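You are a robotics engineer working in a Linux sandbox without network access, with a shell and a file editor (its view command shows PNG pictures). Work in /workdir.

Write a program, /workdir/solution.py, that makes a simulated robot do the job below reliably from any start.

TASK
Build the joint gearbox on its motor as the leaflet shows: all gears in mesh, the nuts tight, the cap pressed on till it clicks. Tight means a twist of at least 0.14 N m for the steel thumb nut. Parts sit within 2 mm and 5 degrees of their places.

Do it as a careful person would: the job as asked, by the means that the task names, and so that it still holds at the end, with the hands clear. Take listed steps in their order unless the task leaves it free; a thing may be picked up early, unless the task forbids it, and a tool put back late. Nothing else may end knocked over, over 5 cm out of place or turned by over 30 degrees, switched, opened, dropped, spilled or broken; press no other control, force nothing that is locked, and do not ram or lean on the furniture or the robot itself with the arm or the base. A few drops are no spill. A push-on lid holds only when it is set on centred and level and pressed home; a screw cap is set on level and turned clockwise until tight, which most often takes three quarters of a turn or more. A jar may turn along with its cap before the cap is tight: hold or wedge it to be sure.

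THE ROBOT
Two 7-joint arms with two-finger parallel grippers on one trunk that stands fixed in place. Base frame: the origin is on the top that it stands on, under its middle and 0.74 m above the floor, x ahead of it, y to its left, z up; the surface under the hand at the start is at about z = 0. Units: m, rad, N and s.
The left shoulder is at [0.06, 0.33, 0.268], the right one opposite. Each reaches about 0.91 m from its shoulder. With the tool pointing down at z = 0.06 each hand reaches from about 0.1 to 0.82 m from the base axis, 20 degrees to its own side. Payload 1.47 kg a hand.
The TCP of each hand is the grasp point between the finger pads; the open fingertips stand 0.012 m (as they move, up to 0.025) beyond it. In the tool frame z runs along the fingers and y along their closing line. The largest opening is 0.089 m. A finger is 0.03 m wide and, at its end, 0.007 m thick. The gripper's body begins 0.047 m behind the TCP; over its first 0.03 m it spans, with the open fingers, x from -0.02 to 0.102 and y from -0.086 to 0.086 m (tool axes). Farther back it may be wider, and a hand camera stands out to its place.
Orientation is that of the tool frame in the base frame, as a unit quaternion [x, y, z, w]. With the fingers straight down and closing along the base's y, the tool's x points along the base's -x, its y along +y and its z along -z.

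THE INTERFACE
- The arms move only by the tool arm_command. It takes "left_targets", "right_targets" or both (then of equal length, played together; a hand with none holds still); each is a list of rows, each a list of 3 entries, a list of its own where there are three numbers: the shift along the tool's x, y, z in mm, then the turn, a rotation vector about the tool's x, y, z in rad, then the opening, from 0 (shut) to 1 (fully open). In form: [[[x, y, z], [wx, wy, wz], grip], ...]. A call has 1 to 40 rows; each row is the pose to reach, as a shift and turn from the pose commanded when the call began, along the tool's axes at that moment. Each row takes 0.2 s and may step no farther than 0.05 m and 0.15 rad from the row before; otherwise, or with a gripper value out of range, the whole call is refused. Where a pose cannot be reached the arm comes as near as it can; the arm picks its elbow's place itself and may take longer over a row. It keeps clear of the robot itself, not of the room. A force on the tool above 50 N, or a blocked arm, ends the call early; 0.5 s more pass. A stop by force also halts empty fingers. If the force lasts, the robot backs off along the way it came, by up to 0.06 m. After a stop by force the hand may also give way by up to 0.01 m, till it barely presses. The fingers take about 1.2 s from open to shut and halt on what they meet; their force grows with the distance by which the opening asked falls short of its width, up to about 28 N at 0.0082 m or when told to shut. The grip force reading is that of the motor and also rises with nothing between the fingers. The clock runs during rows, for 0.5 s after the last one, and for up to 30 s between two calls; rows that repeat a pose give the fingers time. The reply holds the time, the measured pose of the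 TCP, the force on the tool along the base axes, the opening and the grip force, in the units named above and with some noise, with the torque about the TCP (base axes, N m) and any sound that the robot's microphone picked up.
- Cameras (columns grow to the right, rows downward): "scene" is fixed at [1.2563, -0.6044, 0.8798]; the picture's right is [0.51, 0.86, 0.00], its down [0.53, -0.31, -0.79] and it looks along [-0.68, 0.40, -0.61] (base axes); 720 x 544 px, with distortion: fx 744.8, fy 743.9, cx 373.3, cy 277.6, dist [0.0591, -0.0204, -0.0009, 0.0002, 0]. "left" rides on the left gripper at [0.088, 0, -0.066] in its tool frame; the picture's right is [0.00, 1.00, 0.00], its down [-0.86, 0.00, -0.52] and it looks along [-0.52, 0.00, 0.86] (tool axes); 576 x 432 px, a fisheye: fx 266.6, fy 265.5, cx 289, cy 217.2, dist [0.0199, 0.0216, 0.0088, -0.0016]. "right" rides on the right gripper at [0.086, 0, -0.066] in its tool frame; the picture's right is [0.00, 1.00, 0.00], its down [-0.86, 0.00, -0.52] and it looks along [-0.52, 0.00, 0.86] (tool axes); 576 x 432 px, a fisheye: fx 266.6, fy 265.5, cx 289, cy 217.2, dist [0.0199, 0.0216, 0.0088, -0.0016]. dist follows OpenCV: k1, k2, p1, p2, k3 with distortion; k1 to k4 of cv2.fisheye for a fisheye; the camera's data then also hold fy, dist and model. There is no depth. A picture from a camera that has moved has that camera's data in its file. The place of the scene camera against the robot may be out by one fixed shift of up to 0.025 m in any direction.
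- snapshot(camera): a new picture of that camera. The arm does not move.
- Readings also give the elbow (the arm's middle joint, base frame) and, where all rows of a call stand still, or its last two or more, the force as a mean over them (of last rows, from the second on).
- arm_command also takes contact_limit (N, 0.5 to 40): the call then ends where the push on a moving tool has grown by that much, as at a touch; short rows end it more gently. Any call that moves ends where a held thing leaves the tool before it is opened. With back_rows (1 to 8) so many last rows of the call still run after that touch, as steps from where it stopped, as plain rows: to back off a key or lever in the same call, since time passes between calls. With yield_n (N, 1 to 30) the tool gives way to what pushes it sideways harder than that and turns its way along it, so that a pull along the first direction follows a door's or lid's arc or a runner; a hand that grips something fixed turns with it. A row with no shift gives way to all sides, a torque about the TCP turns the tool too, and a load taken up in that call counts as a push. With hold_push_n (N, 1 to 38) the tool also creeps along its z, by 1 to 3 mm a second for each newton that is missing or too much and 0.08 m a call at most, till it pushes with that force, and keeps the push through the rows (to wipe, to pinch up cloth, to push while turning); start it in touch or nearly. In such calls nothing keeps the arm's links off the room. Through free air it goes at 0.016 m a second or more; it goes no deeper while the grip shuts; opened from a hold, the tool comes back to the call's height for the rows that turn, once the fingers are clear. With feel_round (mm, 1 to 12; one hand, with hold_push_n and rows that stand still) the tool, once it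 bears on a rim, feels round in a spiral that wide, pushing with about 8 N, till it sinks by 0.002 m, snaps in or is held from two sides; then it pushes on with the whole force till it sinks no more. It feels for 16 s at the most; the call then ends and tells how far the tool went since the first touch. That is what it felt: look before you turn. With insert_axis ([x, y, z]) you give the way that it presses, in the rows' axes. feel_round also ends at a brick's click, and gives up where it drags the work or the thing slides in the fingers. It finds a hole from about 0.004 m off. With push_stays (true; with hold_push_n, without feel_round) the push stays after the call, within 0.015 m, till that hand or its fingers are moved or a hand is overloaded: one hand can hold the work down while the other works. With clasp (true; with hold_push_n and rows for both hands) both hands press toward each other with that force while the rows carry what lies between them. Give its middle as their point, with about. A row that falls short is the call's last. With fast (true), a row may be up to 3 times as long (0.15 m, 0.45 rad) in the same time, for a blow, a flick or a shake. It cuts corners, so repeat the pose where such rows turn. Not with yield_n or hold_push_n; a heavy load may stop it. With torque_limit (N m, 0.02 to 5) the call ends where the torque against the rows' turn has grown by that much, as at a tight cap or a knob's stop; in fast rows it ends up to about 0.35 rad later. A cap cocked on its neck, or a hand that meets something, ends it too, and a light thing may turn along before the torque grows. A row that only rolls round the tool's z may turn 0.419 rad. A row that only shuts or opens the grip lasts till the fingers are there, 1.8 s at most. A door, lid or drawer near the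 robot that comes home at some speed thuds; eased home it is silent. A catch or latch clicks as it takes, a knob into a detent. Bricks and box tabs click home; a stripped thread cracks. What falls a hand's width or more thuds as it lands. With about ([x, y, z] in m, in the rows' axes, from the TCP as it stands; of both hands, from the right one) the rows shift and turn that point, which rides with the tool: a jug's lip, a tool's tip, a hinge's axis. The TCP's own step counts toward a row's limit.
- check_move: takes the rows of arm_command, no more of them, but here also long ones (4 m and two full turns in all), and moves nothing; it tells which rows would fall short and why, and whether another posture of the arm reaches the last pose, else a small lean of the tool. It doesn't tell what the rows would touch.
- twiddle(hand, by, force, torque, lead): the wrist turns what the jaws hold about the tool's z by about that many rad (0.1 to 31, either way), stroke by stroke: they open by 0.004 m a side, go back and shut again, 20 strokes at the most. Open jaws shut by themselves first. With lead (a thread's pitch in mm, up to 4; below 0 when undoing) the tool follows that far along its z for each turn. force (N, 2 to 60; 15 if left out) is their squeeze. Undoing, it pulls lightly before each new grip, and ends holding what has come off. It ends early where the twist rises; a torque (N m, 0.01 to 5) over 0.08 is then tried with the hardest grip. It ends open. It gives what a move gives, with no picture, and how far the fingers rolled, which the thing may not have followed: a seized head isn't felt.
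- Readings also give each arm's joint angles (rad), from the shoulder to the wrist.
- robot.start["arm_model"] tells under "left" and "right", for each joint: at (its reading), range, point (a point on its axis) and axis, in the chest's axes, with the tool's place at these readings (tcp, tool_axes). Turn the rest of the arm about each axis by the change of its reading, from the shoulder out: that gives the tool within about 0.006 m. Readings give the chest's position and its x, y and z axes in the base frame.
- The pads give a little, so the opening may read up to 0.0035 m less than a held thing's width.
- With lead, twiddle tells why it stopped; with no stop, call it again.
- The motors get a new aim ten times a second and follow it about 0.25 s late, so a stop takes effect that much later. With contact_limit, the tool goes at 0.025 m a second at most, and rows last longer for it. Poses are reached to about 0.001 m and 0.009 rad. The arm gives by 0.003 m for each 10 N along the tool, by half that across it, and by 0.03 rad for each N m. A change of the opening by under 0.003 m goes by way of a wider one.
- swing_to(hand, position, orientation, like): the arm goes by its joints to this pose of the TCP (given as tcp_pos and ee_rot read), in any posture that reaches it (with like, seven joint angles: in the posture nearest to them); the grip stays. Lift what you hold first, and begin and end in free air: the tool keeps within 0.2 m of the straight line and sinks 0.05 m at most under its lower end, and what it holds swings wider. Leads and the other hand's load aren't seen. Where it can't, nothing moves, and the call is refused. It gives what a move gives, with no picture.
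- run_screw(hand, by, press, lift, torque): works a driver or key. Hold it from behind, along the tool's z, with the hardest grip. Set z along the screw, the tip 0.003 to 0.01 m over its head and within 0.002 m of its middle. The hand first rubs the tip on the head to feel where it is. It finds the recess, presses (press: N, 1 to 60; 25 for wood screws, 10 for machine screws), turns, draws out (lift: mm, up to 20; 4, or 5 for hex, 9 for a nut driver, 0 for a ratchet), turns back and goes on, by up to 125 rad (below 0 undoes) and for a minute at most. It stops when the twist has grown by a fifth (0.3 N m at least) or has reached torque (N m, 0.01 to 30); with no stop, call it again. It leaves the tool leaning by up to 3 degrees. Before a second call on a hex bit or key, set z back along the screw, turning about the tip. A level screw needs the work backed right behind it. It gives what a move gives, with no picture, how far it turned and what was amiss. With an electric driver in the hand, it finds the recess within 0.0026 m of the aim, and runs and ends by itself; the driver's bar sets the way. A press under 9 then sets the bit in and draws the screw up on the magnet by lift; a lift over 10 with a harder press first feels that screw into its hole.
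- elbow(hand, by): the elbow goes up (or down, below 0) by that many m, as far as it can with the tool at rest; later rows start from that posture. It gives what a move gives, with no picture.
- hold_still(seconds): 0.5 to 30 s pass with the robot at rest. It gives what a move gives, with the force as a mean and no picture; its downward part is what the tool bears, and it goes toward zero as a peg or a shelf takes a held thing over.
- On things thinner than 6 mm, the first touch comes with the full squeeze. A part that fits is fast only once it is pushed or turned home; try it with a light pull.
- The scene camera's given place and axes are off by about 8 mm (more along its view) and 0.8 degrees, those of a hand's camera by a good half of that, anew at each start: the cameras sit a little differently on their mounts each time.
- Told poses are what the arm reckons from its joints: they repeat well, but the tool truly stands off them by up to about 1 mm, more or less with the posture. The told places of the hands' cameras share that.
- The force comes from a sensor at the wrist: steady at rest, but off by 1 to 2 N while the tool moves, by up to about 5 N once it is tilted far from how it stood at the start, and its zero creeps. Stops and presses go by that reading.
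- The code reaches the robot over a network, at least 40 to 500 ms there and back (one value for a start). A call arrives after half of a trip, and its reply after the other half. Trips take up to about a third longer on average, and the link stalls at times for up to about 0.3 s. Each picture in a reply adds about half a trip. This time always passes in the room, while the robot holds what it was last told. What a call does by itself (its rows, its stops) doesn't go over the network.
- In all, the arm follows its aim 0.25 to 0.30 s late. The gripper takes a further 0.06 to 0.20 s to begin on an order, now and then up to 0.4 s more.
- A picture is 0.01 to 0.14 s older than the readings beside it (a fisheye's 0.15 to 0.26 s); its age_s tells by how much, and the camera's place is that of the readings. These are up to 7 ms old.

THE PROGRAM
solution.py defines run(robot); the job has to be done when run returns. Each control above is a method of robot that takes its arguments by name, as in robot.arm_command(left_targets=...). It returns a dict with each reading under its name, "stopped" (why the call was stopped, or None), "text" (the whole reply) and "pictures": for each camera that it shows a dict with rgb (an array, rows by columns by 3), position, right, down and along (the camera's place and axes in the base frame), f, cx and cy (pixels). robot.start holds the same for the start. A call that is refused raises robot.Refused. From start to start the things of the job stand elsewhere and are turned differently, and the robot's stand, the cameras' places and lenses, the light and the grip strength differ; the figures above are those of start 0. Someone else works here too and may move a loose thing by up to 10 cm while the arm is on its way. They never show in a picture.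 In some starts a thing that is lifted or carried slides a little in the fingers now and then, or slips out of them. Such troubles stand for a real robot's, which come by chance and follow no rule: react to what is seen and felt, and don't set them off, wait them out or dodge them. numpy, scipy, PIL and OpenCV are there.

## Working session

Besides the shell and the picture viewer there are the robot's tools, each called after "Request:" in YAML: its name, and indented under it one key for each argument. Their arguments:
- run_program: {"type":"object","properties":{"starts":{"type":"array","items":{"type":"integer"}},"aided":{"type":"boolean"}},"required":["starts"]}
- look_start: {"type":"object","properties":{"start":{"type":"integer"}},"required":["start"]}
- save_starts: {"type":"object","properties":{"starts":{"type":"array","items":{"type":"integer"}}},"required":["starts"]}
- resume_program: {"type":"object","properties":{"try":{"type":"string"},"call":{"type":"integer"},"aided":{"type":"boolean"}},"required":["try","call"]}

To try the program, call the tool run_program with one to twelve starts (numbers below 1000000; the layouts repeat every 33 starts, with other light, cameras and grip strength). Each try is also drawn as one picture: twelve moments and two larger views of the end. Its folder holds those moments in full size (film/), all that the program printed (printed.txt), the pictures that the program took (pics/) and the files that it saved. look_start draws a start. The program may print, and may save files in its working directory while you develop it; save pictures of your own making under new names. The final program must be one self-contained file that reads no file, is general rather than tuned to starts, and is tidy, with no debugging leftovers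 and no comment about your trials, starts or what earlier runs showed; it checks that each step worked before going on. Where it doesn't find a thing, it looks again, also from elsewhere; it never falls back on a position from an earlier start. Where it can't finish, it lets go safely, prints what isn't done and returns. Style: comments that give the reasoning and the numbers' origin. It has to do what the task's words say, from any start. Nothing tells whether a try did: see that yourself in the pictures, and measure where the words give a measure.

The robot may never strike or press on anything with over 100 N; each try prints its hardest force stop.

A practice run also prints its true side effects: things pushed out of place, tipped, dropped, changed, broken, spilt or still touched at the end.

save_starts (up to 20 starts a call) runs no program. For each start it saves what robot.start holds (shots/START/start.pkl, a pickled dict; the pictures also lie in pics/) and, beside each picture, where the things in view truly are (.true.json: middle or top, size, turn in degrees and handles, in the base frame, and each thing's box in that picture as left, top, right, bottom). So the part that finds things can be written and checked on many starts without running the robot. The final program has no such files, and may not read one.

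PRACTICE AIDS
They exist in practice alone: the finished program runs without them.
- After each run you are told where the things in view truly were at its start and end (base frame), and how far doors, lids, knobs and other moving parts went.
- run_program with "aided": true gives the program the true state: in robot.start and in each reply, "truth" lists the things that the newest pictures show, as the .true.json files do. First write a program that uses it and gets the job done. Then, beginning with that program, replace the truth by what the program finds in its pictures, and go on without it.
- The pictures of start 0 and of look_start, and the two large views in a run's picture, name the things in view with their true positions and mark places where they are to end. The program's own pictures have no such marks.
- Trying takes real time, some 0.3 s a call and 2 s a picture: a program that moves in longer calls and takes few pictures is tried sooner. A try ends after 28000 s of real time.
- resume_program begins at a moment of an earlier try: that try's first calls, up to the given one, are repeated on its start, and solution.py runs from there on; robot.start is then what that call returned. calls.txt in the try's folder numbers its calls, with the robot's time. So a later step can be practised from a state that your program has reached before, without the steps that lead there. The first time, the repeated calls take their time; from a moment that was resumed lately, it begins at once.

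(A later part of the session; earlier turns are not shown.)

```bash
cd /workdir; cat src/20_camera.py src/50_vision.py; cat dev/log.py dev/d0.py dev/mk.sh
```

```text
# ============================================= Pictures =============================================

class View:
    """A picture with its camera: turns places into pixels and pixels into rays."""

    def __init__(self, picture):
        self.rgb = picture["rgb"]
        self.place = np.array(picture["position"], float)
        self.axes = turn(rotvec(np.c_[picture["right"], picture["down"], picture["along"]]))
        self.focal = np.array([picture["f"], picture.get("fy", picture["f"])])
        self.centre = np.array([picture["cx"], picture["cy"]])
        self.fisheye = picture.get("model") == "fisheye"
        k = np.array(picture.get("dist", np.zeros(5)), float)
        self.lens = np.r_[(k if self.fisheye else k[[0, 1, 4]])[::-1], 1.0]     # p1, p2: under 1 px
        self.told_axes, self.tcp = self.axes, None
        self.grid = np.dstack(np.meshgrid(*map(np.arange, self.rgb.shape[1::-1]))).astype(np.float32)
        off_axis = np.linalg.norm((self.grid - self.centre) / self.focal, axis=-1)
        self.known = off_axis < 1.08        # a fisheye's corners are black beyond that
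        self.maps = None

    def mount(self, mount):
        """Puts a hand camera where `mount` has it: its offset from the TCP, then its small turn."""
        self.place = self.tcp + self.told_axes @ mount[:3]
        self.axes = self.told_axes @ turn(mount[3:])

    def pixels(self, points):
        local = (points - self.place) @ self.axes
        across = np.hypot(local[..., 0], local[..., 1]) + 1e-12
        slope = np.minimum(np.arctan2(across, local[..., 2]), 1.4 if self.fisheye else 0.85)
        slope = slope if self.fisheye else np.tan(slope)
        scale = slope * np.polyval(self.lens, slope ** 2) / across
        return local[..., :2] * scale[..., None] * self.focal + self.centre

    def rays(self, pixels):
        flat = (pixels - self.centre) / self.focal
        slope = bent = np.linalg.norm(flat, axis=-1, keepdims=True) + 1e-12
        for _ in range(8):
            slope = bent / np.polyval(self.lens, slope ** 2)
        slope = slope if self.fisheye else np.arctan(slope)
        return np.concatenate([flat / bent * np.sin(slope), np.cos(slope)], -1) @ self.axes.T

    def on_level(self, pixels, z):
        """Where the pixels' rays come down to height z; far away for those that never do."""
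        rays = self.rays(pixels)
        return self.place + rays * ((self.place[2] - z) / np.maximum(-rays[..., 2:], 1e-3))

    def sample(self, image, points):
        """The float image's values at the places; NaN outside the picture."""
        pixels = self.pixels(points)
        count = pixels.size // 2
        table = np.resize(pixels.astype(np.float32), (count // 1024 + 1, 1024, 2))  # remap limits a side
        values = cv2.remap(image, table, None, cv2.INTER_LINEAR, borderValue=(np.nan,) * 4)
        return values.reshape(-1, *image.shape[2:])[:count].reshape(pixels.shape[:-1] + image.shape[2:])

    def cover(self, corners):
        """The pixels that a convex solid covers. Its edges are walked, as a fisheye bends them."""
        shares = np.linspace(0, 1, 7)[:, None, None, None]
        pixels = self.pixels(corners + shares * (corners[:, None] - corners)).reshape(-1, 2)
        mask = np.zeros(self.known.shape, np.uint8)
        return cv2.fillConvexPoly(mask, cv2.convexHull(pixels.round().astype(np.int32)), 1) > 0

    def hide_spheres(self, centres, radii):
        """Marks what lies behind these spheres as unknown. Every fourth pixel is fine enough."""
        offsets = centres - self.place
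        distances = np.linalg.norm(offsets, axis=1)
        limits = np.sqrt(np.maximum(distances ** 2 - radii ** 2, 0))
        hidden = (self.rays(self.grid[2::4, 2::4]) @ offsets.T > limits).any(-1).astype(np.uint8)
        self.known &= cv2.resize(hidden, self.known.shape[::-1], interpolation=cv2.INTER_NEAREST) == 0

    def read_colours(self):
        """Makes maps from 0 to 1 of each kind's colour, NaN where the view is blocked.

        All colours are log ratios taken against the table's in the same picture, so that light and
        colour cast drop out. Against it (green over red, blue over green, brightness) the parts
        measure: ring (+.32, +.50), carrier (-1.3, -.20), sun (-.43, -.86), planet (-.24, -.10),
        anything grey (-.20, 0), cap (-.08, 0, -1.0)."""
        logs = np.log(cv2.GaussianBlur(self.rgb.astype(np.float32), (0, 0), 0.7) + 8)
        colour = np.dstack([logs[..., 1] - logs[..., 0], logs[..., 2] - logs[..., 1], logs.mean(-1)])
        lit = colour[self.known & (colour[..., 2] > np.log(45))][::7]
        lit = lit[np.abs(lit[:, 1] - np.median(lit[:, 1])) < 0.15]
        table = np.percentile(lit[:, 0], 90)            # the table is the greenest large surface
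        for _ in range(6):
            table = np.median(lit[np.abs(lit[:, 0] - table) < 0.06, 0])
        table = np.median(lit[np.abs(lit[:, 0] - table) < 0.06], 0)
        # Sheen and shadows vary over the table, so each pixel is compared with the table around it.
        plain = self.known & (np.abs(colour - table) < (0.1, 0.12, 0.9)).all(-1)
        blur = [cv2.GaussianBlur(image[::4, ::4].astype(np.float32), (0, 0), 9)
                for image in (colour * plain[..., None], plain)]
        around = (blur[0] + 0.01 * table) / (blur[1][..., None] + 0.01)
        green, blue, bright = np.moveaxis(colour - cv2.resize(around, self.known.shape[::-1]), -1, 0)

        def ramp(value, start, end):
            return np.clip((value - start) / (end - start), 0, 1)

        red, gold, not_green = ramp(green, -0.55, -0.95), ramp(blue, -0.2, -0.6), ramp(green, -0.03, -0.17)
        maps = {RING: ramp(blue, 0.1, 0.4), CARRIER: red, SUN: gold * (1 - red),
                PLANET: ramp(green + blue, -0.05, -0.35) * (1 - np.maximum(red, gold)),
                NUT: not_green * (1 - np.maximum(red, gold)) * ramp(bright, -1.1, -0.7),
                CAP: ramp(bright, -0.3, -0.9) * ramp(np.abs(blue), 0.3, 0.15) * ramp(green, -0.6, -0.4),
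                "bright": bright, "dark": -bright}
        maps["thing"] = np.maximum(not_green, maps[RING])
        self.maps = {key: np.where(self.known, image, np.nan).astype(np.float32) for key, image in maps.items()}
        return self


# ========================================= Matching outlines =========================================
# An outline is an array of edge points in the thing's own axes. A row holds x, y, the outward normal,
# the direction in which its wall faces, and the wall's lower and upper height: a wall that faces
# the camera shows its lower edge against the background, any other its upper edge.
# A pose is (x, y, z, turn about z, tilt about x, tilt about y).

def circle(radius, low, high, count=48, hole=False, middle=(0, 0)):
    spokes = heading(np.arange(count) * 2 * np.pi / count)[:, :2]
    normals = -spokes if hole else spokes
    return np.c_[middle + radius * spokes, normals, normals, np.tile([low, high], (count, 1))]


def edge(a, b, low, high, count):
    """A straight edge with the thing on its left."""
    normal = unit(np.array([b[1] - a[1], a[0] - b[0]], float))
    return np.c_[np.linspace(a, b, count), np.tile([*normal, *normal, low, high], (count, 1))]


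def around(piece, count):
    """The piece repeated evenly round the z axis."""
    turns = turn(np.outer(np.arange(count) * 2 * np.pi / count, UP))[:, :2, :2]
    return np.vstack([np.c_[(piece[:, :6].reshape(-1, 2) @ t.T).reshape(-1, 6), piece[:, 6:]] for t in turns])


def tooth(base, base_width, tip, tip_width, low, high):
    """Both flanks and the tip of a tooth along the x axis, between two radii (all in mm)."""
    way = np.sign(tip - base)
    corners = np.array([(base, -way * base_width / 2), (tip, -way * tip_width / 2),
                        (tip, way * tip_width / 2), (base, way * base_width / 2)]) * MM
    piece = np.vstack([edge(*corners[:2], low * MM, high * MM, 3), edge(*corners[2:], low * MM, high * MM, 3)])
    piece[:, 4:6] = way, 0
    return piece


def outlines():
    """For each kind, pairs of (map, outline). Colour is coarse in the pictures, so teeth and holes
    are also matched by brightness: top faces catch more light than walls. A nut's wall is left
    out, as it mirrors what is round it."""
    ring_teeth = around(tooth(54.5, 5.2, 51.5, 2.6, 0, 16), 84).reshape(42, 2, -1, 8)[:, 1].reshape(-1, 8)
    carrier_arm = np.vstack([edge(*np.multiply(ends, MM), 0, CARRIER.height, count) for ends, count in (
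        (((14, -10), (39, -10)), 8), (((44.5, -4), (44.5, 4)), 4), (((39, 10), (14, 10)), 8))]
        + [circle(3.65 * MM, 1 * MM, CARRIER.height, 8, True, (STUD_CIRCLE, 0))])

    def gear(kind, flanks, bore):
        return [(kind, around(tooth(*flanks, 0, 12), kind.repeats)), ("bright", around(tooth(*flanks, 12, 12), kind.repeats)),
                ("bright", circle(bore * MM, kind.height, kind.height, 40, hole=True))]

    return {RING: [(RING, circle(60.8 * MM, 0, RING.height, 126)), (RING, ring_teeth)],
            PLANET: gear(PLANET, (17.0, 3.8, 19.6, 2.5), 5.2), SUN: gear(SUN, (13.3, 3.4, 16.0, 2.4), 4.2),
            CARRIER: [(CARRIER, around(carrier_arm, 3))],
            NUT: [(NUT, circle(10.2 * MM, NUT.height, NUT.height, 32)),
                  ("bright", circle(3.1 * MM, NUT.height, NUT.height, 32, hole=True))],
            CAP: [("dark", circle(8.7 * MM, 0, CAP.height - 0.5 * MM))]}


OUTLINES = outlines()
SHIFTS, SPIN = np.eye(6)[:3], np.eye(6)[3]      # directions in which to vary a pose


def placed(view, outline, poses):
    """The outline's points and normals in the base frame, for each pose."""
    axes = turn(np.c_[poses[:, 4:], np.zeros(len(poses))]) @ turn(np.outer(poses[:, 3], UP))
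    points, normals, facing = (outline[:, i:i + 2] @ axes[:, :, :2].transpose(0, 2, 1) for i in (0, 2, 4))
    points = points + poses[:, None, :3]
    heights = np.where(((view.place - points) * facing).sum(-1) > 0, outline[:, 6], outline[:, 7])
    return points + heights[..., None] * axes[:, None, :, 2], normals


def contrast(view, key, outline, poses, reach):
    """How much higher the map is just inside than just outside each point, from -1 to 1."""
    points, normals = placed(view, outline, poses)
    inside, outside_ = view.sample(view.maps[key], np.array([points - reach * normals, points + reach * normals]))
    return np.tanh(2 * (inside - outside_)) if key in ("bright", "dark") else inside - outside_


def search(score, pose, moves, counts):
    """The best pose on a grid of so many moves each way, then on ever finer small grids.
    `score` takes poses and the grid's relative fineness."""
    moves = np.array(moves)
    wide = np.array(list(itertools.product(*[range(-count, count + 1) for count in counts])))
    poses = pose + wide @ moves
    pose = poses[np.argmax(np.concatenate([score(some, 1.0) for some in np.array_split(poses, 1 + len(poses) // 2000)]))]
    near = np.array(list(itertools.product((0, -1, 1), repeat=len(moves)))) @ moves
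    for fineness in 0.5 ** np.arange(1, 6):
        for _ in range(6):
            best = np.argmax(score(pose + fineness * near, fineness))
            pose = pose + fineness * near[best]
            if best == 0:
                break
    return pose


def match(views, pieces, pose, moves, counts, coarse, fine):
    """Fits an outline to the views. Contrast is taken `coarse` apart at first and `fine` at last.
    Returns the pose, the mean contrast of the points in view, and their share of all points."""
    def contrasts(poses, reach):
        return np.hstack([contrast(view, key, outline, poses, reach) for view in views for key, outline in pieces])

    def score(poses, fineness):
        reach = max(fine, coarse * fineness)        # two reaches give a peak in place of a plateau
        return np.nansum(contrasts(poses, reach), 1) + np.nansum(contrasts(poses, reach / 2), 1)

    pose = search(score, np.array(pose, float), moves, counts)
    values = contrasts(pose[None], 1.5 * fine)
    seen = np.isfinite(values)
    return pose, np.nansum(values) / max(seen.sum(), 1), seen.mean()


# ========================================== Finding things ==========================================

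PLATE_OUTLINE = around(edge((PLATE_HALF, -0.055), (PLATE_HALF, 0.055), 0, PLATE_TOP, 14), 4)
CELL = 2.5 * MM         # of the grid on which parts are spotted; about a pixel from half a metre
CORES = {RING: (0.051, 0.061), CARRIER: (0, 0.03), SUN: (0, 0.014), CAP: (0, 0.008), PLANET: (0, 0.019), NUT: (0, 0.009)}
MOTOR_PIECES = [("thing", PLATE_OUTLINE), ("thing", circle(RIM_OUTER, RIM_TOP, RIM_TOP))]
MOTOR_EDGES = np.vstack([piece for _, piece in MOTOR_PIECES])[:, [0, 1, 2, 3, 4, 5, 7, 7]]      # the upper ones show best


def leaflet_outline():
    """The leaflet's lower edge and sides; it leans along x from the middle of its lower edge."""
    half = LEAFLET_WIDTH / 2
    sides = [edge((LEAFLET_RUN, half), (0.01, half), 0, 0, 24), edge((0.01, -half), (LEAFLET_RUN, -half), 0, 0, 24)]
    for side in sides:
        side[:, 6:] = side[:, :1] * LEAFLET_HEIGHT / LEAFLET_RUN
    return np.vstack([edge((0, half), (0, -half), 0, 0, 40)] + sides)


def find_motor(views):
    """The place where all views show something of the motor's size with bare table round it."""
    spokes = heading(np.arange(12) * np.pi / 6)
    body = np.vstack([r * spokes + UP * z for r, z in ((0.02, RIM_TOP), (0.05, RIM_TOP), (0.055, PLATE_TOP))])
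    places = np.array(list(itertools.product(np.arange(0.1, 0.85, 0.01), np.arange(-0.6, 0.6, 0.01), [0.0])))
    score = 0
    for view in views:
        inside = view.sample(view.maps[NUT], places[:, None] + body)
        beside = view.sample(view.maps["thing"], places[:, None] + 0.125 * np.vstack([spokes, spokes @ turn(UP * 0.26)]))
        score = score + 2 * np.nan_to_num(inside - 0.8).mean(1) + np.nan_to_num(0.5 - beside).mean(1)
    return places[np.argmax(score)]


def fit_motor(views, middle):
    """The motor's rough pose. Each camera is off in its own way, so each view is fitted by itself."""
    fits = [match([view], MOTOR_PIECES, [*middle, 0, 0, 0], [*SHIFTS[:2] * 0.008, SPIN * np.pi / 16],
                  (5, 5, 4), 0.016, 0.004) for view in views]
    poses = np.array([pose for pose, _, _ in fits])
    weights = np.array([max(quality * share, 0) for _, quality, share in fits])
    square = np.angle(weights ** 4 @ np.exp(4j * poses[:, 3])) / 4
    return Motor(np.average(poses[:, :3], 0, weights ** 4 + 1e-9), square), weights.max()


def fit_leaflet(views, motor):
    """The leaflet stands within half a metre of the motor and roughly faces it."""
    pieces = [("thing", leaflet_outline())]
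    fits = []
    for angle in motor.square + np.arange(4) * np.pi / 2:
        moves = [np.r_[heading(angle + a), 0, 0, 0] * 0.02 for a in (0, np.pi / 2)] + [SPIN * 0.1]
        pose, quality, share = match(views, pieces, [*motor.middle + 0.19 * heading(angle), angle, 0, 0],
                                     moves, (5, 9, 4), 0.035, 0.006)
< truncated lines 263-296 >
...], loss="soft_l1", f_scale=0.2, x_scale=0.003).x
    return Motor(at_height(x, 0), x[2], motor.stud + x[2] - motor.square), quality


def calibrate(views, told, motor):
    """The camera mount and the motor's pose with which one hand's views of the motor agree best,
    and the median miss in pixels."""
    def misses(x):
        pose, result = np.r_[x[6:8], 0, x[8], 0, 0], []
        for view, (rows, pixels) in zip(views, marks):
            view.mount(x[:6])
            (points,), (normals,) = placed(view, rows, pose[None])
            miss = ((view.on_level(pixels, points[:, 2:]) - points) * normals).sum(1)
            result.append(miss / np.linalg.norm(points - view.place, axis=1) * view.focal[0])
        # What no view shows is settled by how far a mount is said to be off along and about each axis.
        return np.concatenate(result + [(x[:6] - told) / np.repeat([0.0025, 0.0045], 3)])

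    x = np.r_[told, motor.middle[:2], motor.square]
    poses = [match([view], MOTOR_PIECES, [*motor.middle, motor.square, 0, 0],
                   [*SHIFTS[:2] * 0.004, SPIN * 0.04], (4, 4, 2), 0.008, 0.002)[0] for view in views]
    for _ in range(3):
        marks = [edge_marks(view, MOTOR_EDGES, pose) for view, pose in zip(views, poses)]
        x = least_squares(misses, x, loss="soft_l1", f_scale=0.3, x_scale=0.003).x
        poses = [np.r_[x[6:8], 0, x[8], 0, 0]] * len(views)
    return x[:6], Motor(poses[0][:3], x[8]), np.median(np.abs(misses(x)))


def find_stud(views, motor):
    """One stud lies square to the foot. On the smooth tray the studs show as strong edges."""
    def edges(angle):
        studs = motor.middle + STUD_CIRCLE * heading(angle + THIRD * np.arange(3))
        skins = THREAD_RADIUS * heading(np.arange(8) * np.pi / 4) + UP * np.linspace(0.065, 0.09, 6)[:, None, None]
        return sum(np.nansum(view.sample(image, studs[:, None, None] + skins)) for view, image in zip(views, images))

    images = [ndimage.gaussian_gradient_magnitude(np.log(view.rgb.mean(-1, dtype=np.float32) + 8), 1) for view in views]
    return max(motor.square + np.arange(4) * np.pi / 2, key=edges)


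def band(inner, outer):
    """A kernel that averages between two radii on the spotting grid."""
    cells = np.arange(-int(outer / CELL), int(outer / CELL) + 1) * CELL
    radii = np.hypot(*np.meshgrid(cells, cells))
    kernel = ((radii >= inner) & (radii <= outer)).astype(np.float32)
    return kernel / kernel.sum()


def spot(view, room):
    """Brings the room's list of loose parts up to date with a view.

    Each colour map is laid flat on the table, where a part is a patch of its own size with bare
    table round it. What the view does not show counts a little against a part."""
    cells = [np.arange(0.015 - size / 2, size / 2 - 0.015, CELL) for size in (BENCH_DEPTH, BENCH_WIDTH)]
    table = room.motor.middle + np.dstack(np.meshgrid(*cells, 0.0)) @ turn(UP * bearing(room.wall[0])).T
    blocked = np.any([view.cover(corners) for corners in room.solids()], 0)
    steep = apart(table, view.place) < 1.6 * view.place[2]      # flatter rays smear a part too far
    anything = np.maximum(view.maps["thing"], view.maps[CAP] ** 3)
    for kind, core in CORES.items():
        foot = BLOCK.height * (kind is CARRIER)
        layers = np.where(blocked[..., None], np.float32("nan"), np.dstack([view.maps[kind], anything]))
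        flat = view.sample(layers, table + UP * (foot + kind.height / 2))
        unseen = ~steep | np.isnan(flat[..., 0])
        flat[unseen] = 0.3
        filled = cv2.filter2D(flat, -1, band(*core)) * (1.4 if kind is CARRIER else 1)     # gaps between arms
        beside = cv2.filter2D(flat[..., 1], -1, band(kind.radius + 0.009, kind.radius + 0.018))
        score = cv2.GaussianBlur(filled[..., 0] - 1.5 * beside, (0, 0), 1)
        if kind in (NUT, CAP):      # or it might be a bit of something larger
            score[cv2.filter2D(unseen.astype(np.float32), -1, band(0, kind.radius + 0.006)) > 0.02] = 0
        room.parts = [part for part in room.parts if part.kind is not kind
                      or filled[..., 1].flat[apart(table, part.place).argmin()] > 0.2]
        while score.max() > 0.45:
            place = table.reshape(-1, 3)[score.argmax()] + UP * foot
            part = Part(kind, place, trust=score.max() + 10 * kind.radius - np.linalg.norm(place - view.place) / 2)
            if kind is CARRIER:     # how it is turned decides from where it can be grasped
                part = measure(view, part, 0.009)[0]
            rivals = [other for other in room.parts if overlap(part, other)]
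            if all(part.trust > other.trust - 0.05 * (other.kind is kind) for other in rivals):
                room.parts = [other for other in room.parts if other not in rivals] + [part]
            score[apart(table, place) < 1.8 * kind.radius + 0.005] = 0


def overlap(a, b):
    """Whether two sightings can't both be true. Something may lie inside the ring, though, and the
    carrier on its block."""
    inside = (a.kind is RING) != (b.kind is RING) and apart(a.middle, b.middle) < 0.04
    stacked = {a.kind, b.kind} == {CARRIER, BLOCK}
    return not (inside or stacked) and apart(a.middle, b.middle) < 0.85 * (a.kind.radius + b.kind.radius)


def measure(view, part, slack):
    """Fits a part that stands upright to the view, within `slack` of where it is thought to be.
    Returns the part and how well it fits, from 0 to 1."""
    kind, fits = part.kind, []
    ray = (part.place - view.place) / (part.place - view.place)[2]
    for foot in (BLOCK.height, 0.0) if kind is CARRIER else (0.0,):
        pose = np.r_[part.place + ray * (foot - part.place[2]), part.angle, 0, 0]
        step = 0.003 if kind in (RING, CARRIER) else 0.001
        moves, counts = [*SHIFTS[:2] * step], [int(np.ceil(slack / step))] * 2
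        if kind in (RING, PLANET, SUN):     # first as a plain drum, since teeth have many near misses
            drum = circle(kind.radius, 0, RING.height) if kind is RING else circle(kind.radius - 0.002, 0, TEETH)
            pose = match([view], [(kind, drum)], pose, moves, counts, 0.006, 0.004)[0]
            step, moves, counts = 0.0007, [*SHIFTS[:2] * 0.0007], [3, 3]
        if kind.repeats:
            moves, counts = moves + [SPIN * kind.period / 12], counts + [6]
        pose, quality, share = match([view], OUTLINES[kind], pose, moves, counts, 2 * step, 0.0008)
        fits.append((Part(kind, pose[:3], pose[3], trust=part.trust), quality * min(1, 2 * share)))
    return max(fits, key=lambda fit: fit[1])


def refit(view, part, way, slack):
    """Fits a part in the fingers, which may lie up to `slack` off along `way` and be turned a little.
    Returns it and how well it fits."""
    kind = part.kind
    moves, counts = [np.r_[way * 0.001, 0, 0, 0]], [int(slack / 0.001)]
    if kind in (PLANET, SUN):
        moves, counts = moves + [SPIN * kind.period / 16], counts + [5]
    pose, quality, _ = match([view], OUTLINES[kind], part.pose, moves, counts, 0.0016, 0.0008)
    return Part.posed(kind, pose), quality


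def locate(view, part, pivot):
    """Fits the ring or the carrier, which may have slid down and tipped about the pads at `pivot`."""
    tips = [np.r_[np.cross(axis, part.place - pivot), 0, axis[:2]] * 0.035 for axis in np.eye(3)[:2]]
    moves, counts = [SHIFTS[2] * 0.002] + tips, [5, 3, 3]
    if part.kind is RING:       # nothing but friction keeps it from turning through the fingers
        moves, counts = moves + [*SHIFTS[:2] * 0.001, SPIN * 0.01], counts + [0, 0, 0]
    pose, quality, _ = match([view], OUTLINES[part.kind], part.pose, moves, counts, 0.003, 0.0008)
    return Part.posed(part.kind, pose), quality


def inspect(view, kind, seat):
    """Fits a part that is on its stud or in the tray, at its seat or up to 42 mm above it, as high
    as it could hang. Its bore is filled now, and left out. Returns it and how well it fits."""
    pieces = OUTLINES[kind][:-1] if kind in (PLANET, SUN, NUT) else OUTLINES[kind]
    moves, counts = [SHIFTS[2] * 0.001], [22]
    if kind.repeats:
        moves, counts = moves + [SPIN * kind.period / (60 if kind is CARRIER else 12)], counts + [30 if kind is CARRIER else 6]
    pose = match([view], pieces, np.r_[seat + UP * 0.02, 0, 0, 0], moves, counts, 0.002, 0.0008)[0]
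    height = pose[2]
    moves = [*SHIFTS[:2] * 0.0005] + moves[1:]
    pose, quality, _ = match([view], pieces, pose, moves, [1] * len(moves), 0.001, 0.0008)
    return Part(kind, at_height(pose, height), pose[3]), quality




# ---- development only ----
import pickle, time, traceback
LOG = []; STATE = {"t": 0, "job": None, "last": {}}
np.set_printoptions(precision=1, suppress=True, linewidth=200)
def note(*a):
    print("t%.0f" % STATE["t"], *[("%.2f" % x if isinstance(x, (float, np.floating)) else x) for x in a], flush=True)
class Spy:
    def __init__(s, robot): s.r = robot; s.start = robot.start; s.Refused = robot.Refused
    def __getattr__(s, name):
        def f(**k):
            o = getattr(s.r, name)(**k)
            if "t" in o: STATE["t"] = o["t"]; STATE["last"] = {a: b for a, b in o.items() if a not in ("pictures", "truth")}
            if (o.get("stopped") and "changed by as much" not in o["stopped"]) or o.get("heard") or any("reach," in a for a in o): note("   <", name, (o.get("stopped") or "")[:80], o.get("heard", ""), [b[:100] for a, b in o.items() if "reach," in a] or "")
            if name == "snapshot":
                p = dict(o["pictures"][k["camera"]]); p["rgb"] = cv2.imencode(".png", p["rgb"])[1]
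                job = STATE["job"]; h = [h for h in job.hands if h.side == k["camera"]]; h = h[0] if h else None
                held = h and h.held and (h.held.kind.name, h.held.place.copy(), h.held.axes.copy())
                LOG.append(dict(cam=k["camera"], pic=p, last=STATE["last"], truth=o.get("truth"), mount=h and h.mount.copy(), held=held,
                                who=[fr.name for fr in traceback.extract_stack()[-5:-1]]))
                for t in o.get("truth") or []:
                    if "leaflet" not in t["name"] and t["tilt"] > 3 and (t["name"], t["tilt"]) not in STATE.setdefault("tilts", set()):
                        STATE["tilts"].add((t["name"], t["tilt"])); note("   TILTED", len(LOG) - 1, t["name"], t["centre"], t["tilt"])
            return o
        return f
_run, _init = run, Job.__init__
def _init2(self, robot): _init(self, robot); STATE["job"] = self
Job.__init__ = _init2
def run(robot):
    t0 = time.time()
    try: _run(Spy(robot))
    finally:
        pickle.dump(dict(start={k: v for k, v in robot.start.items() if k != "pictures"}, startpics=robot.start["pictures"], log=LOG), open("log.pkl", "wb"))
        note("END built", len(STATE["job"].built), "real %.0f s" % (time.time() - t0), "pics", len(LOG))
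import sys,pickle,json,time; sys.path.insert(0,'/workdir/dev')
from sol import *
import sol
np.set_printoptions(precision=3,suppress=True,linewidth=190)
def start(s): return pickle.load(open(f'/workdir/shots/{s}/start.pkl','rb'))
def truth(s):
    out={}
    for c in ('scene','left','right'):
        for t in json.load(open(f'/workdir/shots/{s}/pics/000_{c}.true.json'))['things']: out[(t['name'],tuple(t['centre']))]=t
    return list(out.values())
def named(T,n): return [t for t in T if n in t['name']]
def save(name,rgb): cv2.imwrite(f'/workdir/pics/{name}.png',np.ascontiguousarray(rgb[...,::-1]))
def grid(ims,cols):
    ims=[np.dstack([i]*3) if i.ndim==2 else i for i in ims]
    h=max(i.shape[0] for i in ims);w=max(i.shape[1] for i in ims)
    W=np.zeros((h*((len(ims)+cols-1)//cols),w*cols,3),np.uint8)
    for k,i in enumerate(ims): W[k//cols*h:k//cols*h+i.shape[0],k%cols*w:k%cols*w+i.shape[1]]=i
    return W
def u8(a): return np.clip(a,0,255).astype(np.uint8)
class Fake:
    class Refused(Exception): pass
    def __init__(s,d): s.start=d
def rig(d):
    room=Room(); r=Fake(d); H=[Hand(r,s,room) for s in SIDES]; H[0].other,H[1].other=H[1],H[0]; return room,H
def startviews(d,H): return [H[0].view(d['pictures']['scene'],False)]+[h.view(d['pictures'][h.side]) for h in H]
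def overlay(v,pieces=(),pose=None,sc=1,box=None,gain=1.2,mask=True):
    im=v.rgb.astype(np.float32)*gain
    if mask: im[~v.known]=im[~v.known]*.6+[60,0,60]
    if box is None: box=(0,0,im.shape[1],im.shape[0])
    im=u8(cv2.resize(im[box[1]:box[3],box[0]:box[2]],None,fx=sc,fy=sc,interpolation=cv2.INTER_CUBIC))
    for item in pieces:
        o=item[1]; p=item[2] if len(item)>2 else pose
        for u in (v.pixels(placed(v,o,np.array([p],float))[0][0])-box[:2]+.5)*sc-.5: cv2.circle(im,(int(round(u[0])),int(round(u[1]))),1,(0,255,0) if sc>1.5 else (255,255,0),-1)
    return im

def logviews(run,s=0,idx=None,mount=None):
    """views of an old experiment log, with a rig of that start"""
    d=start(s); room,H=rig(d); out=[]
    for i,(tag,c,o,last) in enumerate(pickle.load(open(f'/workdir/runs/{run}/log.pkl','rb'))):
        if idx is not None and i not in idx: continue
        for h in H: h.read(last)
        h=H[1] if c=='right' else H[0]
        if mount is not None and c=='right': h.mount=mount(h) if callable(mount) else mount
        v=h.view(o['pictures'][c],c!='scene'); v.tag=tag; v.truth=o.get('truth'); v.toolpose=(h.place,h.axes,h.width); out.append(v)
    return room,H,out
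KN={'ring':RING,'planet':PLANET,'sun':SUN,'carrier':CARRIER,'nut':NUT,'cap':CAP}
def trueparts(T):
    out=[]
    for t in T:
        for n,k in KN.items():
            if n in t['name'] and 'block' not in t['name']: out.append(Part(k,np.array(t['centre'][:2]+[t['foot_top_z'][0]]),np.radians(t['yaw']+(90 if k is CARRIER else 0)))); break
    return out
def trueroom(room,T):
    m=named(T,'motor')[0]; l=named(T,'leaflet')[0]; mc=np.array(m['centre'])*[1,1,0]
    tb=heading(np.radians(l['yaw']+90)); tf=np.array(l['centre'])*[1,1,0]-tb*.0965
    room.motor=Motor(mc,np.radians(m['yaw']),np.radians(m['yaw']+90)); room.leaflet=(tf,tb); tw=heading(room.motor.stud); room.wall=(tw,mc@tw+.45); room.parts=trueparts(T)

def runviews(run,idx=None):
    """views of a logged run (dev/log.py)"""
    D=pickle.load(open(f'/workdir/runs/{run}/log.pkl','rb')); s=int(run.split('start')[1])
    d=dict(D['start']); d['pictures']=D.get('startpics') or start(s%33 if s>36 else s)['pictures']
    room,H=rig(d); out=[]
    for i,e in enumerate(D['log']):
        if idx is not None and i not in idx: continue
        for h in H: h.read(e['last']); h.jaws=0
        c=e['cam']; h=H[1] if c=='right' else H[0]
        if e['mount'] is not None: h.mount=e['mount']
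        p=dict(e['pic']); p['rgb']=cv2.imdecode(p['rgb'],1)
        v=h.view(p,c!='scene'); v.i=i; v.truth=e['truth']; v.tool=(h.place,h.axes,h.width); v.who=e['who']; v.cam=c
        v.held=e['held'] and Hold([k for k in COUNTS if k.name==e['held'][0]][0],*e['held'][1:3]); out.append(v)
    return room,H,out
#!/bin/bash
# mk.sh [extra dev files...]: builds solution.py from the sections
cd /workdir; cat src/[0-9]*.py "$@" > solution.py; cp solution.py dev/sol.py
```

```bash
cd /workdir; sed -n 150,200p src/50_vision.py; cat dev/q8.py; cd dev; python q8.py 021 2>&1 | tail -40
```

```text
def fit_leaflet(views, motor):
    """The leaflet stands within half a metre of the motor and roughly faces it."""
    pieces = [("thing", leaflet_outline())]
    fits = []
    for angle in motor.square + np.arange(4) * np.pi / 2:
        moves = [np.r_[heading(angle + a), 0, 0, 0] * 0.02 for a in (0, np.pi / 2)] + [SPIN * 0.1]
        pose, quality, share = match(views, pieces, [*motor.middle + 0.19 * heading(angle), angle, 0, 0],
                                     moves, (5, 9, 4), 0.035, 0.006)
        fits.append((quality * share, angle, pose))
    quality, angle, pose = max(fits, key=lambda fit: fit[0])
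    return (pose[:3], heading(pose[3])), heading(angle), quality


def edge_marks(view, outline, pose):
    """The outline's points that stand against bare table, and the pixels of the edges within 4 px of
    them. The colour maps would widen the thing. Green less the thing's own share of red is zero all
    over it, lit or shaded, and grows in proportion to the table's share of a pixel."""
    (points,), (normals,) = placed(view, outline, pose[None])
    across = normals * np.linalg.norm(points - view.place, axis=1, keepdims=True) / view.focal[0]
    steps = np.linspace(-4, 4, 33)
    lines = points[:, None] + steps[:, None] * across[:, None]
    thing = view.sample(view.maps["thing"], lines)
    good = (thing[:, 0] > 0.6) & (thing[:, -1] < 0.4)
    red, green = view.sample(view.rgb[..., :2].astype(np.float32) + 1, lines[good]).T
    table = green - red * green[:10].sum(0) / red[:10].sum(0)
    weights = np.maximum(ndimage.gaussian_filter1d(table, 3, axis=0, order=1), 1e-3) ** 4
    offsets = steps @ weights / weights.sum(0)
    return outline[good], view.pixels(points[good] + offsets[:, None] * across[good])


def track_motor(view, motor):
    """The motor's pose in one near view, good to about 1 mm, and how well it fits."""
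    def misses(x):
        (points,), (normals,) = placed(view, rows, np.r_[x[:2], 0, x[2], 0, 0][None])
        return ((view.on_level(pixels, points[:, 2:]) - points) * normals).sum(1) / MM

    pose, quality, _ = match([view], MOTOR_PIECES, [*motor.middle, motor.square, 0, 0],
                             [*SHIFTS[:2] * 0.003, SPIN * 0.04], (3, 3, 2), 0.006, 0.002)
    rows, pixels = edge_marks(view, MOTOR_EDGES, pose)
    if len(rows) < 20:
        return motor, 0.0
    x = least_squares(misses, pose[[0, 1, 3]], loss="soft_l1", f_scale=0.2, x_scale=0.003).x
    return Motor(at_height(x, 0), x[2], motor.stud + x[2] - motor.square), quality


def calibrate(views, told, motor):
    """The camera mount and the motor's pose with which one hand's views of the motor agree best,
    and the median miss in pixels."""
    def misses(x):
        pose, result = np.r_[x[6:8], 0, x[8], 0, 0], []
        for view, (rows, pixels) in zip(views, marks):
import pickle,sys,glob,numpy as np,re
for f in sorted(sum([glob.glob(f'/workdir/runs/{p}*/log.pkl') for p in sys.argv[1:]],[])):
    D=pickle.load(open(f,'rb')); L=D['log']; txt=open(f[:-7]+'printed.txt').read().splitlines()
    ev=[(float(l.split()[0][1:]),l) for l in txt if re.search('TROUBLE.*(slipped|closed on|met some|not in the middle)',l)]
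    for t,l in ev:
        before=[e for e in L if e['last']['t']<t and e['who'][-3] in('close_on','approach') or e['last']['t']<t and e['who'][-2] in('close_on','approach')][-1]
        name=[n for n in('ring','planet','sun','carrier','nut','cap') if n in l.split('TROUBLE')[1].replace('during','')][0]
        tcp=np.array(before['last'][before['cam']+'_tcp_pos'])
        B=[x for x in before['truth'] if name in x['name']]; b=min(B,key=lambda x:np.linalg.norm(np.array(x['centre'])-tcp)) if B else None
        known=[np.array(x['centre']) for e in L if e['last']['t']<t for x in e['truth'] if name in x['name']]
        new=None
        for e in L:
            if e['last']['t']>t and new is None:
                for x in e['truth']:
                    if name in x['name'] and min(np.linalg.norm(np.array(x['centre'])-k) for k in known)>.0015: new=x
        m=[x for e in L for x in e['truth'] if 'motor' in x['name']][0]['centre'][:2]
        print(f[14:25],'t%d'%t,'dt %.1f'%(t-before['last']['t']),l.split('TROUBLE')[1][:38],'from',b and b['centre'][:2],'to',new and (new['centre'],new['tilt']),'motor',m)
021_start1/ t275 dt 2.7  the planet gear slipped out of the fi from [0.268, -0.016] to ([0.272, -0.016, 0.012], 0) motor [0.396, -0.141]
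021_start13 t306 dt 4.3  the planet gear slipped out of the fi from [0.231, 0.092] to ([0.282, 0.092, 0.012], 0) motor [0.53, 0.03]
021_start13 t435 dt 2.4  the carrier plate slipped out of the  from [0.772, 0.043] to ([0.761, 0.036, 0.017], 0) motor [0.53, 0.03]
021_start27 t92 dt 2.0  the ring gear slipped out of the fing from [0.217, 0.085] to ([0.229, 0.083, 0.009], 0) motor [0.43, 0.03]
021_start27 t112 dt 2.5  the ring gear slipped out of the fing from [0.217, 0.084] to ([0.229, 0.083, 0.009], 0) motor [0.43, 0.03]
021_start3/ t461 dt 6.0  the planet gear slipped out of the fi from [0.191, -0.09] to ([0.233, -0.003, 0.012], 0) motor [0.28, 0.12]
021_start3/ t487 dt 2.6  the planet gear slipped out of the fi from [0.233, -0.003] to None motor [0.28, 0.12]
021_start4/ t95 dt 3.0  the ring gear slipped out of the fing from [0.258, 0.108] to ([0.325, 0.073, 0.009], 0) motor [0.53, 0.03]
021_start4/ t112 dt 9.0  what the fingers closed on was not as from [0.257, 0.108] to ([0.325, 0.073, 0.009], 0) motor [0.53, 0.03]
021_start4/ t189 dt 5.4  the planet gear slipped out of the fi from [0.134, 0.061] to ([0.307, 0.124, 0.012], 0) motor [0.53, 0.03]
021_start5/ t148 dt 5.3  the planet gear slipped out of the fi from [0.469, 0.519] to ([0.49, 0.449, 0.012], 0) motor [0.38, 0.22]
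021_start7/ t137 dt 7.9  what the fingers closed on was not as from [0.604, 0.431] to ([0.508, 0.444, 0.012], 0) motor [0.354, 0.099]
021_start9/ t118 dt 7.7  what the fingers closed on was not as from [0.312, -0.179] to ([0.322, -0.127, 0.012], 0) motor [0.53, 0.03]
```

```bash
cd /workdir; grep -h inspect runs/021*/printed.txt runs/019*/printed.txt | cut -d' ' -f3- | sort | cut -c1-70; cat runs/021_start13/printed.txt | tail -62 | cut -c1-170
```

```text
carrier plate [-0.4  0.4 -0.8] -30.69 0.83
carrier plate [-0.4 -0.  -0.9] -30.06 0.73
planet gear [ 0.   0.1 -0.3] -5.94 0.34
planet gear [ 0.  -0.  -0.3] -3.50 0.40
planet gear [ 0.  -0.1 -0.4] -2.94 0.29
planet gear [ 0.1  0.2 -1. ] -2.44 0.32
planet gear [ 0.1 -0.   0. ] -2.81 0.36
planet gear [ 0.1 -0.2  0.3] -8.00 0.31
planet gear [ 0.3  0.2 -0.4] 3.13 0.37
planet gear [-0.  -0.   0.3] 4.69 0.37
planet gear [-0.1  0.   0.2] 6.38 0.38
planet gear [-0.1  0.  -0.1] -0.38 0.40
planet gear [-0.1 -0.   0.3] -13.00 0.43
planet gear [-0.2  0.   0. ] 6.25 0.37
planet gear [-0.2 -0.1 -0.4] -12.88 0.31
planet gear [-0.4 -0.1  0.4] -5.50 0.26
planet gear [-0.5  0.6 -1.7] -8.63 0.40
planet gear [0.  0.  0.8] -10.06 0.29
planet gear [0.  0.  0.9] -7.69 0.38
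planet gear [0.  0.  1.5] -5.38 0.31
ring gear [ 0.1  0.1 -0.8] -1.90 0.63
ring gear [ 0.1 -0.1 -0.9] 2.19 0.58
ring gear [ 0.3  0.6 -0.3] -2.10 0.61
ring gear [ 0.4  0.4 -0. ] 3.79 0.58
ring gear [ 0.5  0.  -1.1] 1.07 0.57
ring gear [ 0.5 -0.3  4.6] 1.67 0.50
ring gear [ 0.7 -0.1 -0.1] -3.73 0.60
ring gear [-0.   0.  -1.4] 2.08 0.61
ring gear [-0.  -0.1 -0.7] 2.54 0.63
ring gear [-0.2 -0.2 -0.8] -2.25 0.58
ring gear [-0.3  0.4 -0.7] -1.38 0.65
ring gear [-0.3 -0.  -0.1] -3.86 0.66
ring gear [-0.5  1.1  0.7] -3.82 0.55
ring gear [-0.5 -0.4  0.3] -4.08 0.54
ring gear [-0.8  0.4 -0.1] -4.31 0.52
shaft cap [-0.8 -0.  -0.2] 0.00 0.37
shaft cap [-1.2  0.4 11.7] 0.00 0.28
sun gear [-0.   0.  -0.1] -5.08 0.28
sun gear [-0.2 -0.   8. ] 0.08 0.14
sun gear [0.3 0.1 0. ] 1.48 0.24
thumb nut [ 0.3  0.2 -0.2] 0.00 0.55
thumb nut [ 0.5 -0.3  0.3] 0.00 0.39
thumb nut [-0.1 -0.9  1.3] 0.00 0.41
thumb nut [-0.2 -0.2  0.7] 0.00 0.46
thumb nut [-0.5  0.2 -1.1] 0.00 0.62
thumb nut [-0.5 -1.9  1.7] 0.00 0.41
t700 twiddle [-0.1  0.4  8.6] the twist at the wrist rose to the torque asked for 37.91
t704 inspect thumb nut [-0.1 -0.9  1.3] 0.00 0.41
t711 measured right thumb nut [ 650.7 -162.2    0. ] 0.00 0.92 lean 0.00
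t720 grip thumb nut 21.10 [ 0.2  0.1 -1.1]
t721 gripped [0.1 0.  0. ] 0.00 0.94
t724 fit thumb nut 0 room 5.37
t730 hold [ 0.   0.  -3.2] spin 0.00 tilt [-0.  -0.1] 0.92
t730 fit thumb nut 0 room 5.25
t736 hold [ 0.   0.  -0.2] spin 0.00 tilt [-0.  -0.1] 0.84
t736 nut high 6.04 [0.3 0.4 5.8]
t803 twiddle [ 0.2  0.6 10.5] None 18.85
t863 twiddle [0.4 0.3 8. ] None 34.56
t899    < twiddle the twist at the wrist rose to the torque asked for  
t899 twiddle [0.2 0.1 7.1] the twist at the wrist rose to the torque asked for 38.45
t902 inspect thumb nut [ 0.5 -0.3  0.3] 0.00 0.39
t908 measured right thumb nut [ 802.5 -189.4    0. ] 0.00 0.93 lean -0.35
t917 grip thumb nut 21.10 [ 0.2 -0.3  1.3]
t918 gripped [ 0.3 -0.   0.1] 0.00 0.94
t937 measured right thumb nut [ 498.8 -241.1    0. ] 135.13 0.92 lean 0.00
t944 grip thumb nut 21.10 [-0.5 -0.1 -0.4]
t945 gripped [-0.2  0.   0. ] 0.00 0.97
t948 fit thumb nut 1 room 9.50
t952 hold [0. 0. 0.] spin 0.00 tilt [0.1 0.1] 0.82
t952 fit thumb nut 1 room 9.50
t958 hold [-0.  -0.  -0.3] spin 0.00 tilt [-0.1 -0.3] 0.85
t958 nut high 5.59 [-0.3 -0.4  5.3]
t1026 twiddle [ 0.8 -0.2  6.9] None 20.00
t1087 twiddle [ 1.  -0.2  3.7] None 36.76
t1110    < twiddle the twist at the wrist rose to the torque asked for  
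t1110 twiddle [ 0.1 -0.3  3.5] the twist at the wrist rose to the torque asked for 38.22
t1113 inspect thumb nut [ 0.3  0.2 -0.2] 0.00 0.55
t1119 measured right shaft cap [659.8 -57.2   0. ] 0.00 0.87 lean 0.00
t1127 grip shaft cap 18.00 [ 0.4  0.3 -0.1]
t1128 gripped [ 0.2 -0.   0. ] 0.00 0.88
t1130 fit shaft cap None room 3.40
t1133 hold [ 0.  0. -0.] spin 0.00 tilt [-0.1  0.2] 0.77
t1133 fit shaft cap None room 3.40
t1139 hold [ 0.   0.  -5.6] spin 0.00 tilt [ 0. -0.] 0.37
t1139 cap high 6.66
t1144    < arm_command stopped in row 2 (right hand): it sank and bears again, or is held from two side  
t1145 hold [ 0.  -0.   0.3] spin 0.00 tilt [-0.5  0.2] 0.35
t1145 cap high 6.45
t1150    < arm_command stopped in row 2 (right hand): it sank and bears again, or is held from two side  
t1151 hold [ 0.  0. -0.] spin 0.00 tilt [ 0.  -0.3] 0.36
t1151 cap high 6.77
t1168 TROUBLE the cap did not find the shaft
t1182 measured right shaft cap [380.1  -0.3   0. ] 45.35 0.90 lean 0.00
t1190 grip shaft cap 18.00 [ 0.4 -0.1  0.2]
t1191 gripped [ 0.3 -0.   0. ] 0.00 0.96
t1193 fit shaft cap None room 3.48
t1197 hold [-0.  -0.   1.9] spin 0.00 tilt [ 0.1 -0.1] 0.84
t1197 fit shaft cap None room 3.49
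t1202 hold [0.  0.  0.4] spin 0.00 tilt [0. 0.] 0.37
t1202 cap high 10.63
t1206    < arm_command stopped in row 2 (right hand): it sank and bears again, or is held from two side  
t1207 hold [-0.  -0.   8.2] spin 0.00 tilt [ 0.1 -0.1] 0.26
t1207 cap high -7.33
t1211    < arm_command stopped in row 16 (right hand): the force on the tool changed by as much as was  snap 
t1211 cap [-1.7 -0.6 -0.1] snap
t1215 inspect shaft cap [-0.8 -0.  -0.2] 0.00 0.37
t1215 END built 10 real 2343 s pics 96 
                                                                                                                                                                          
```

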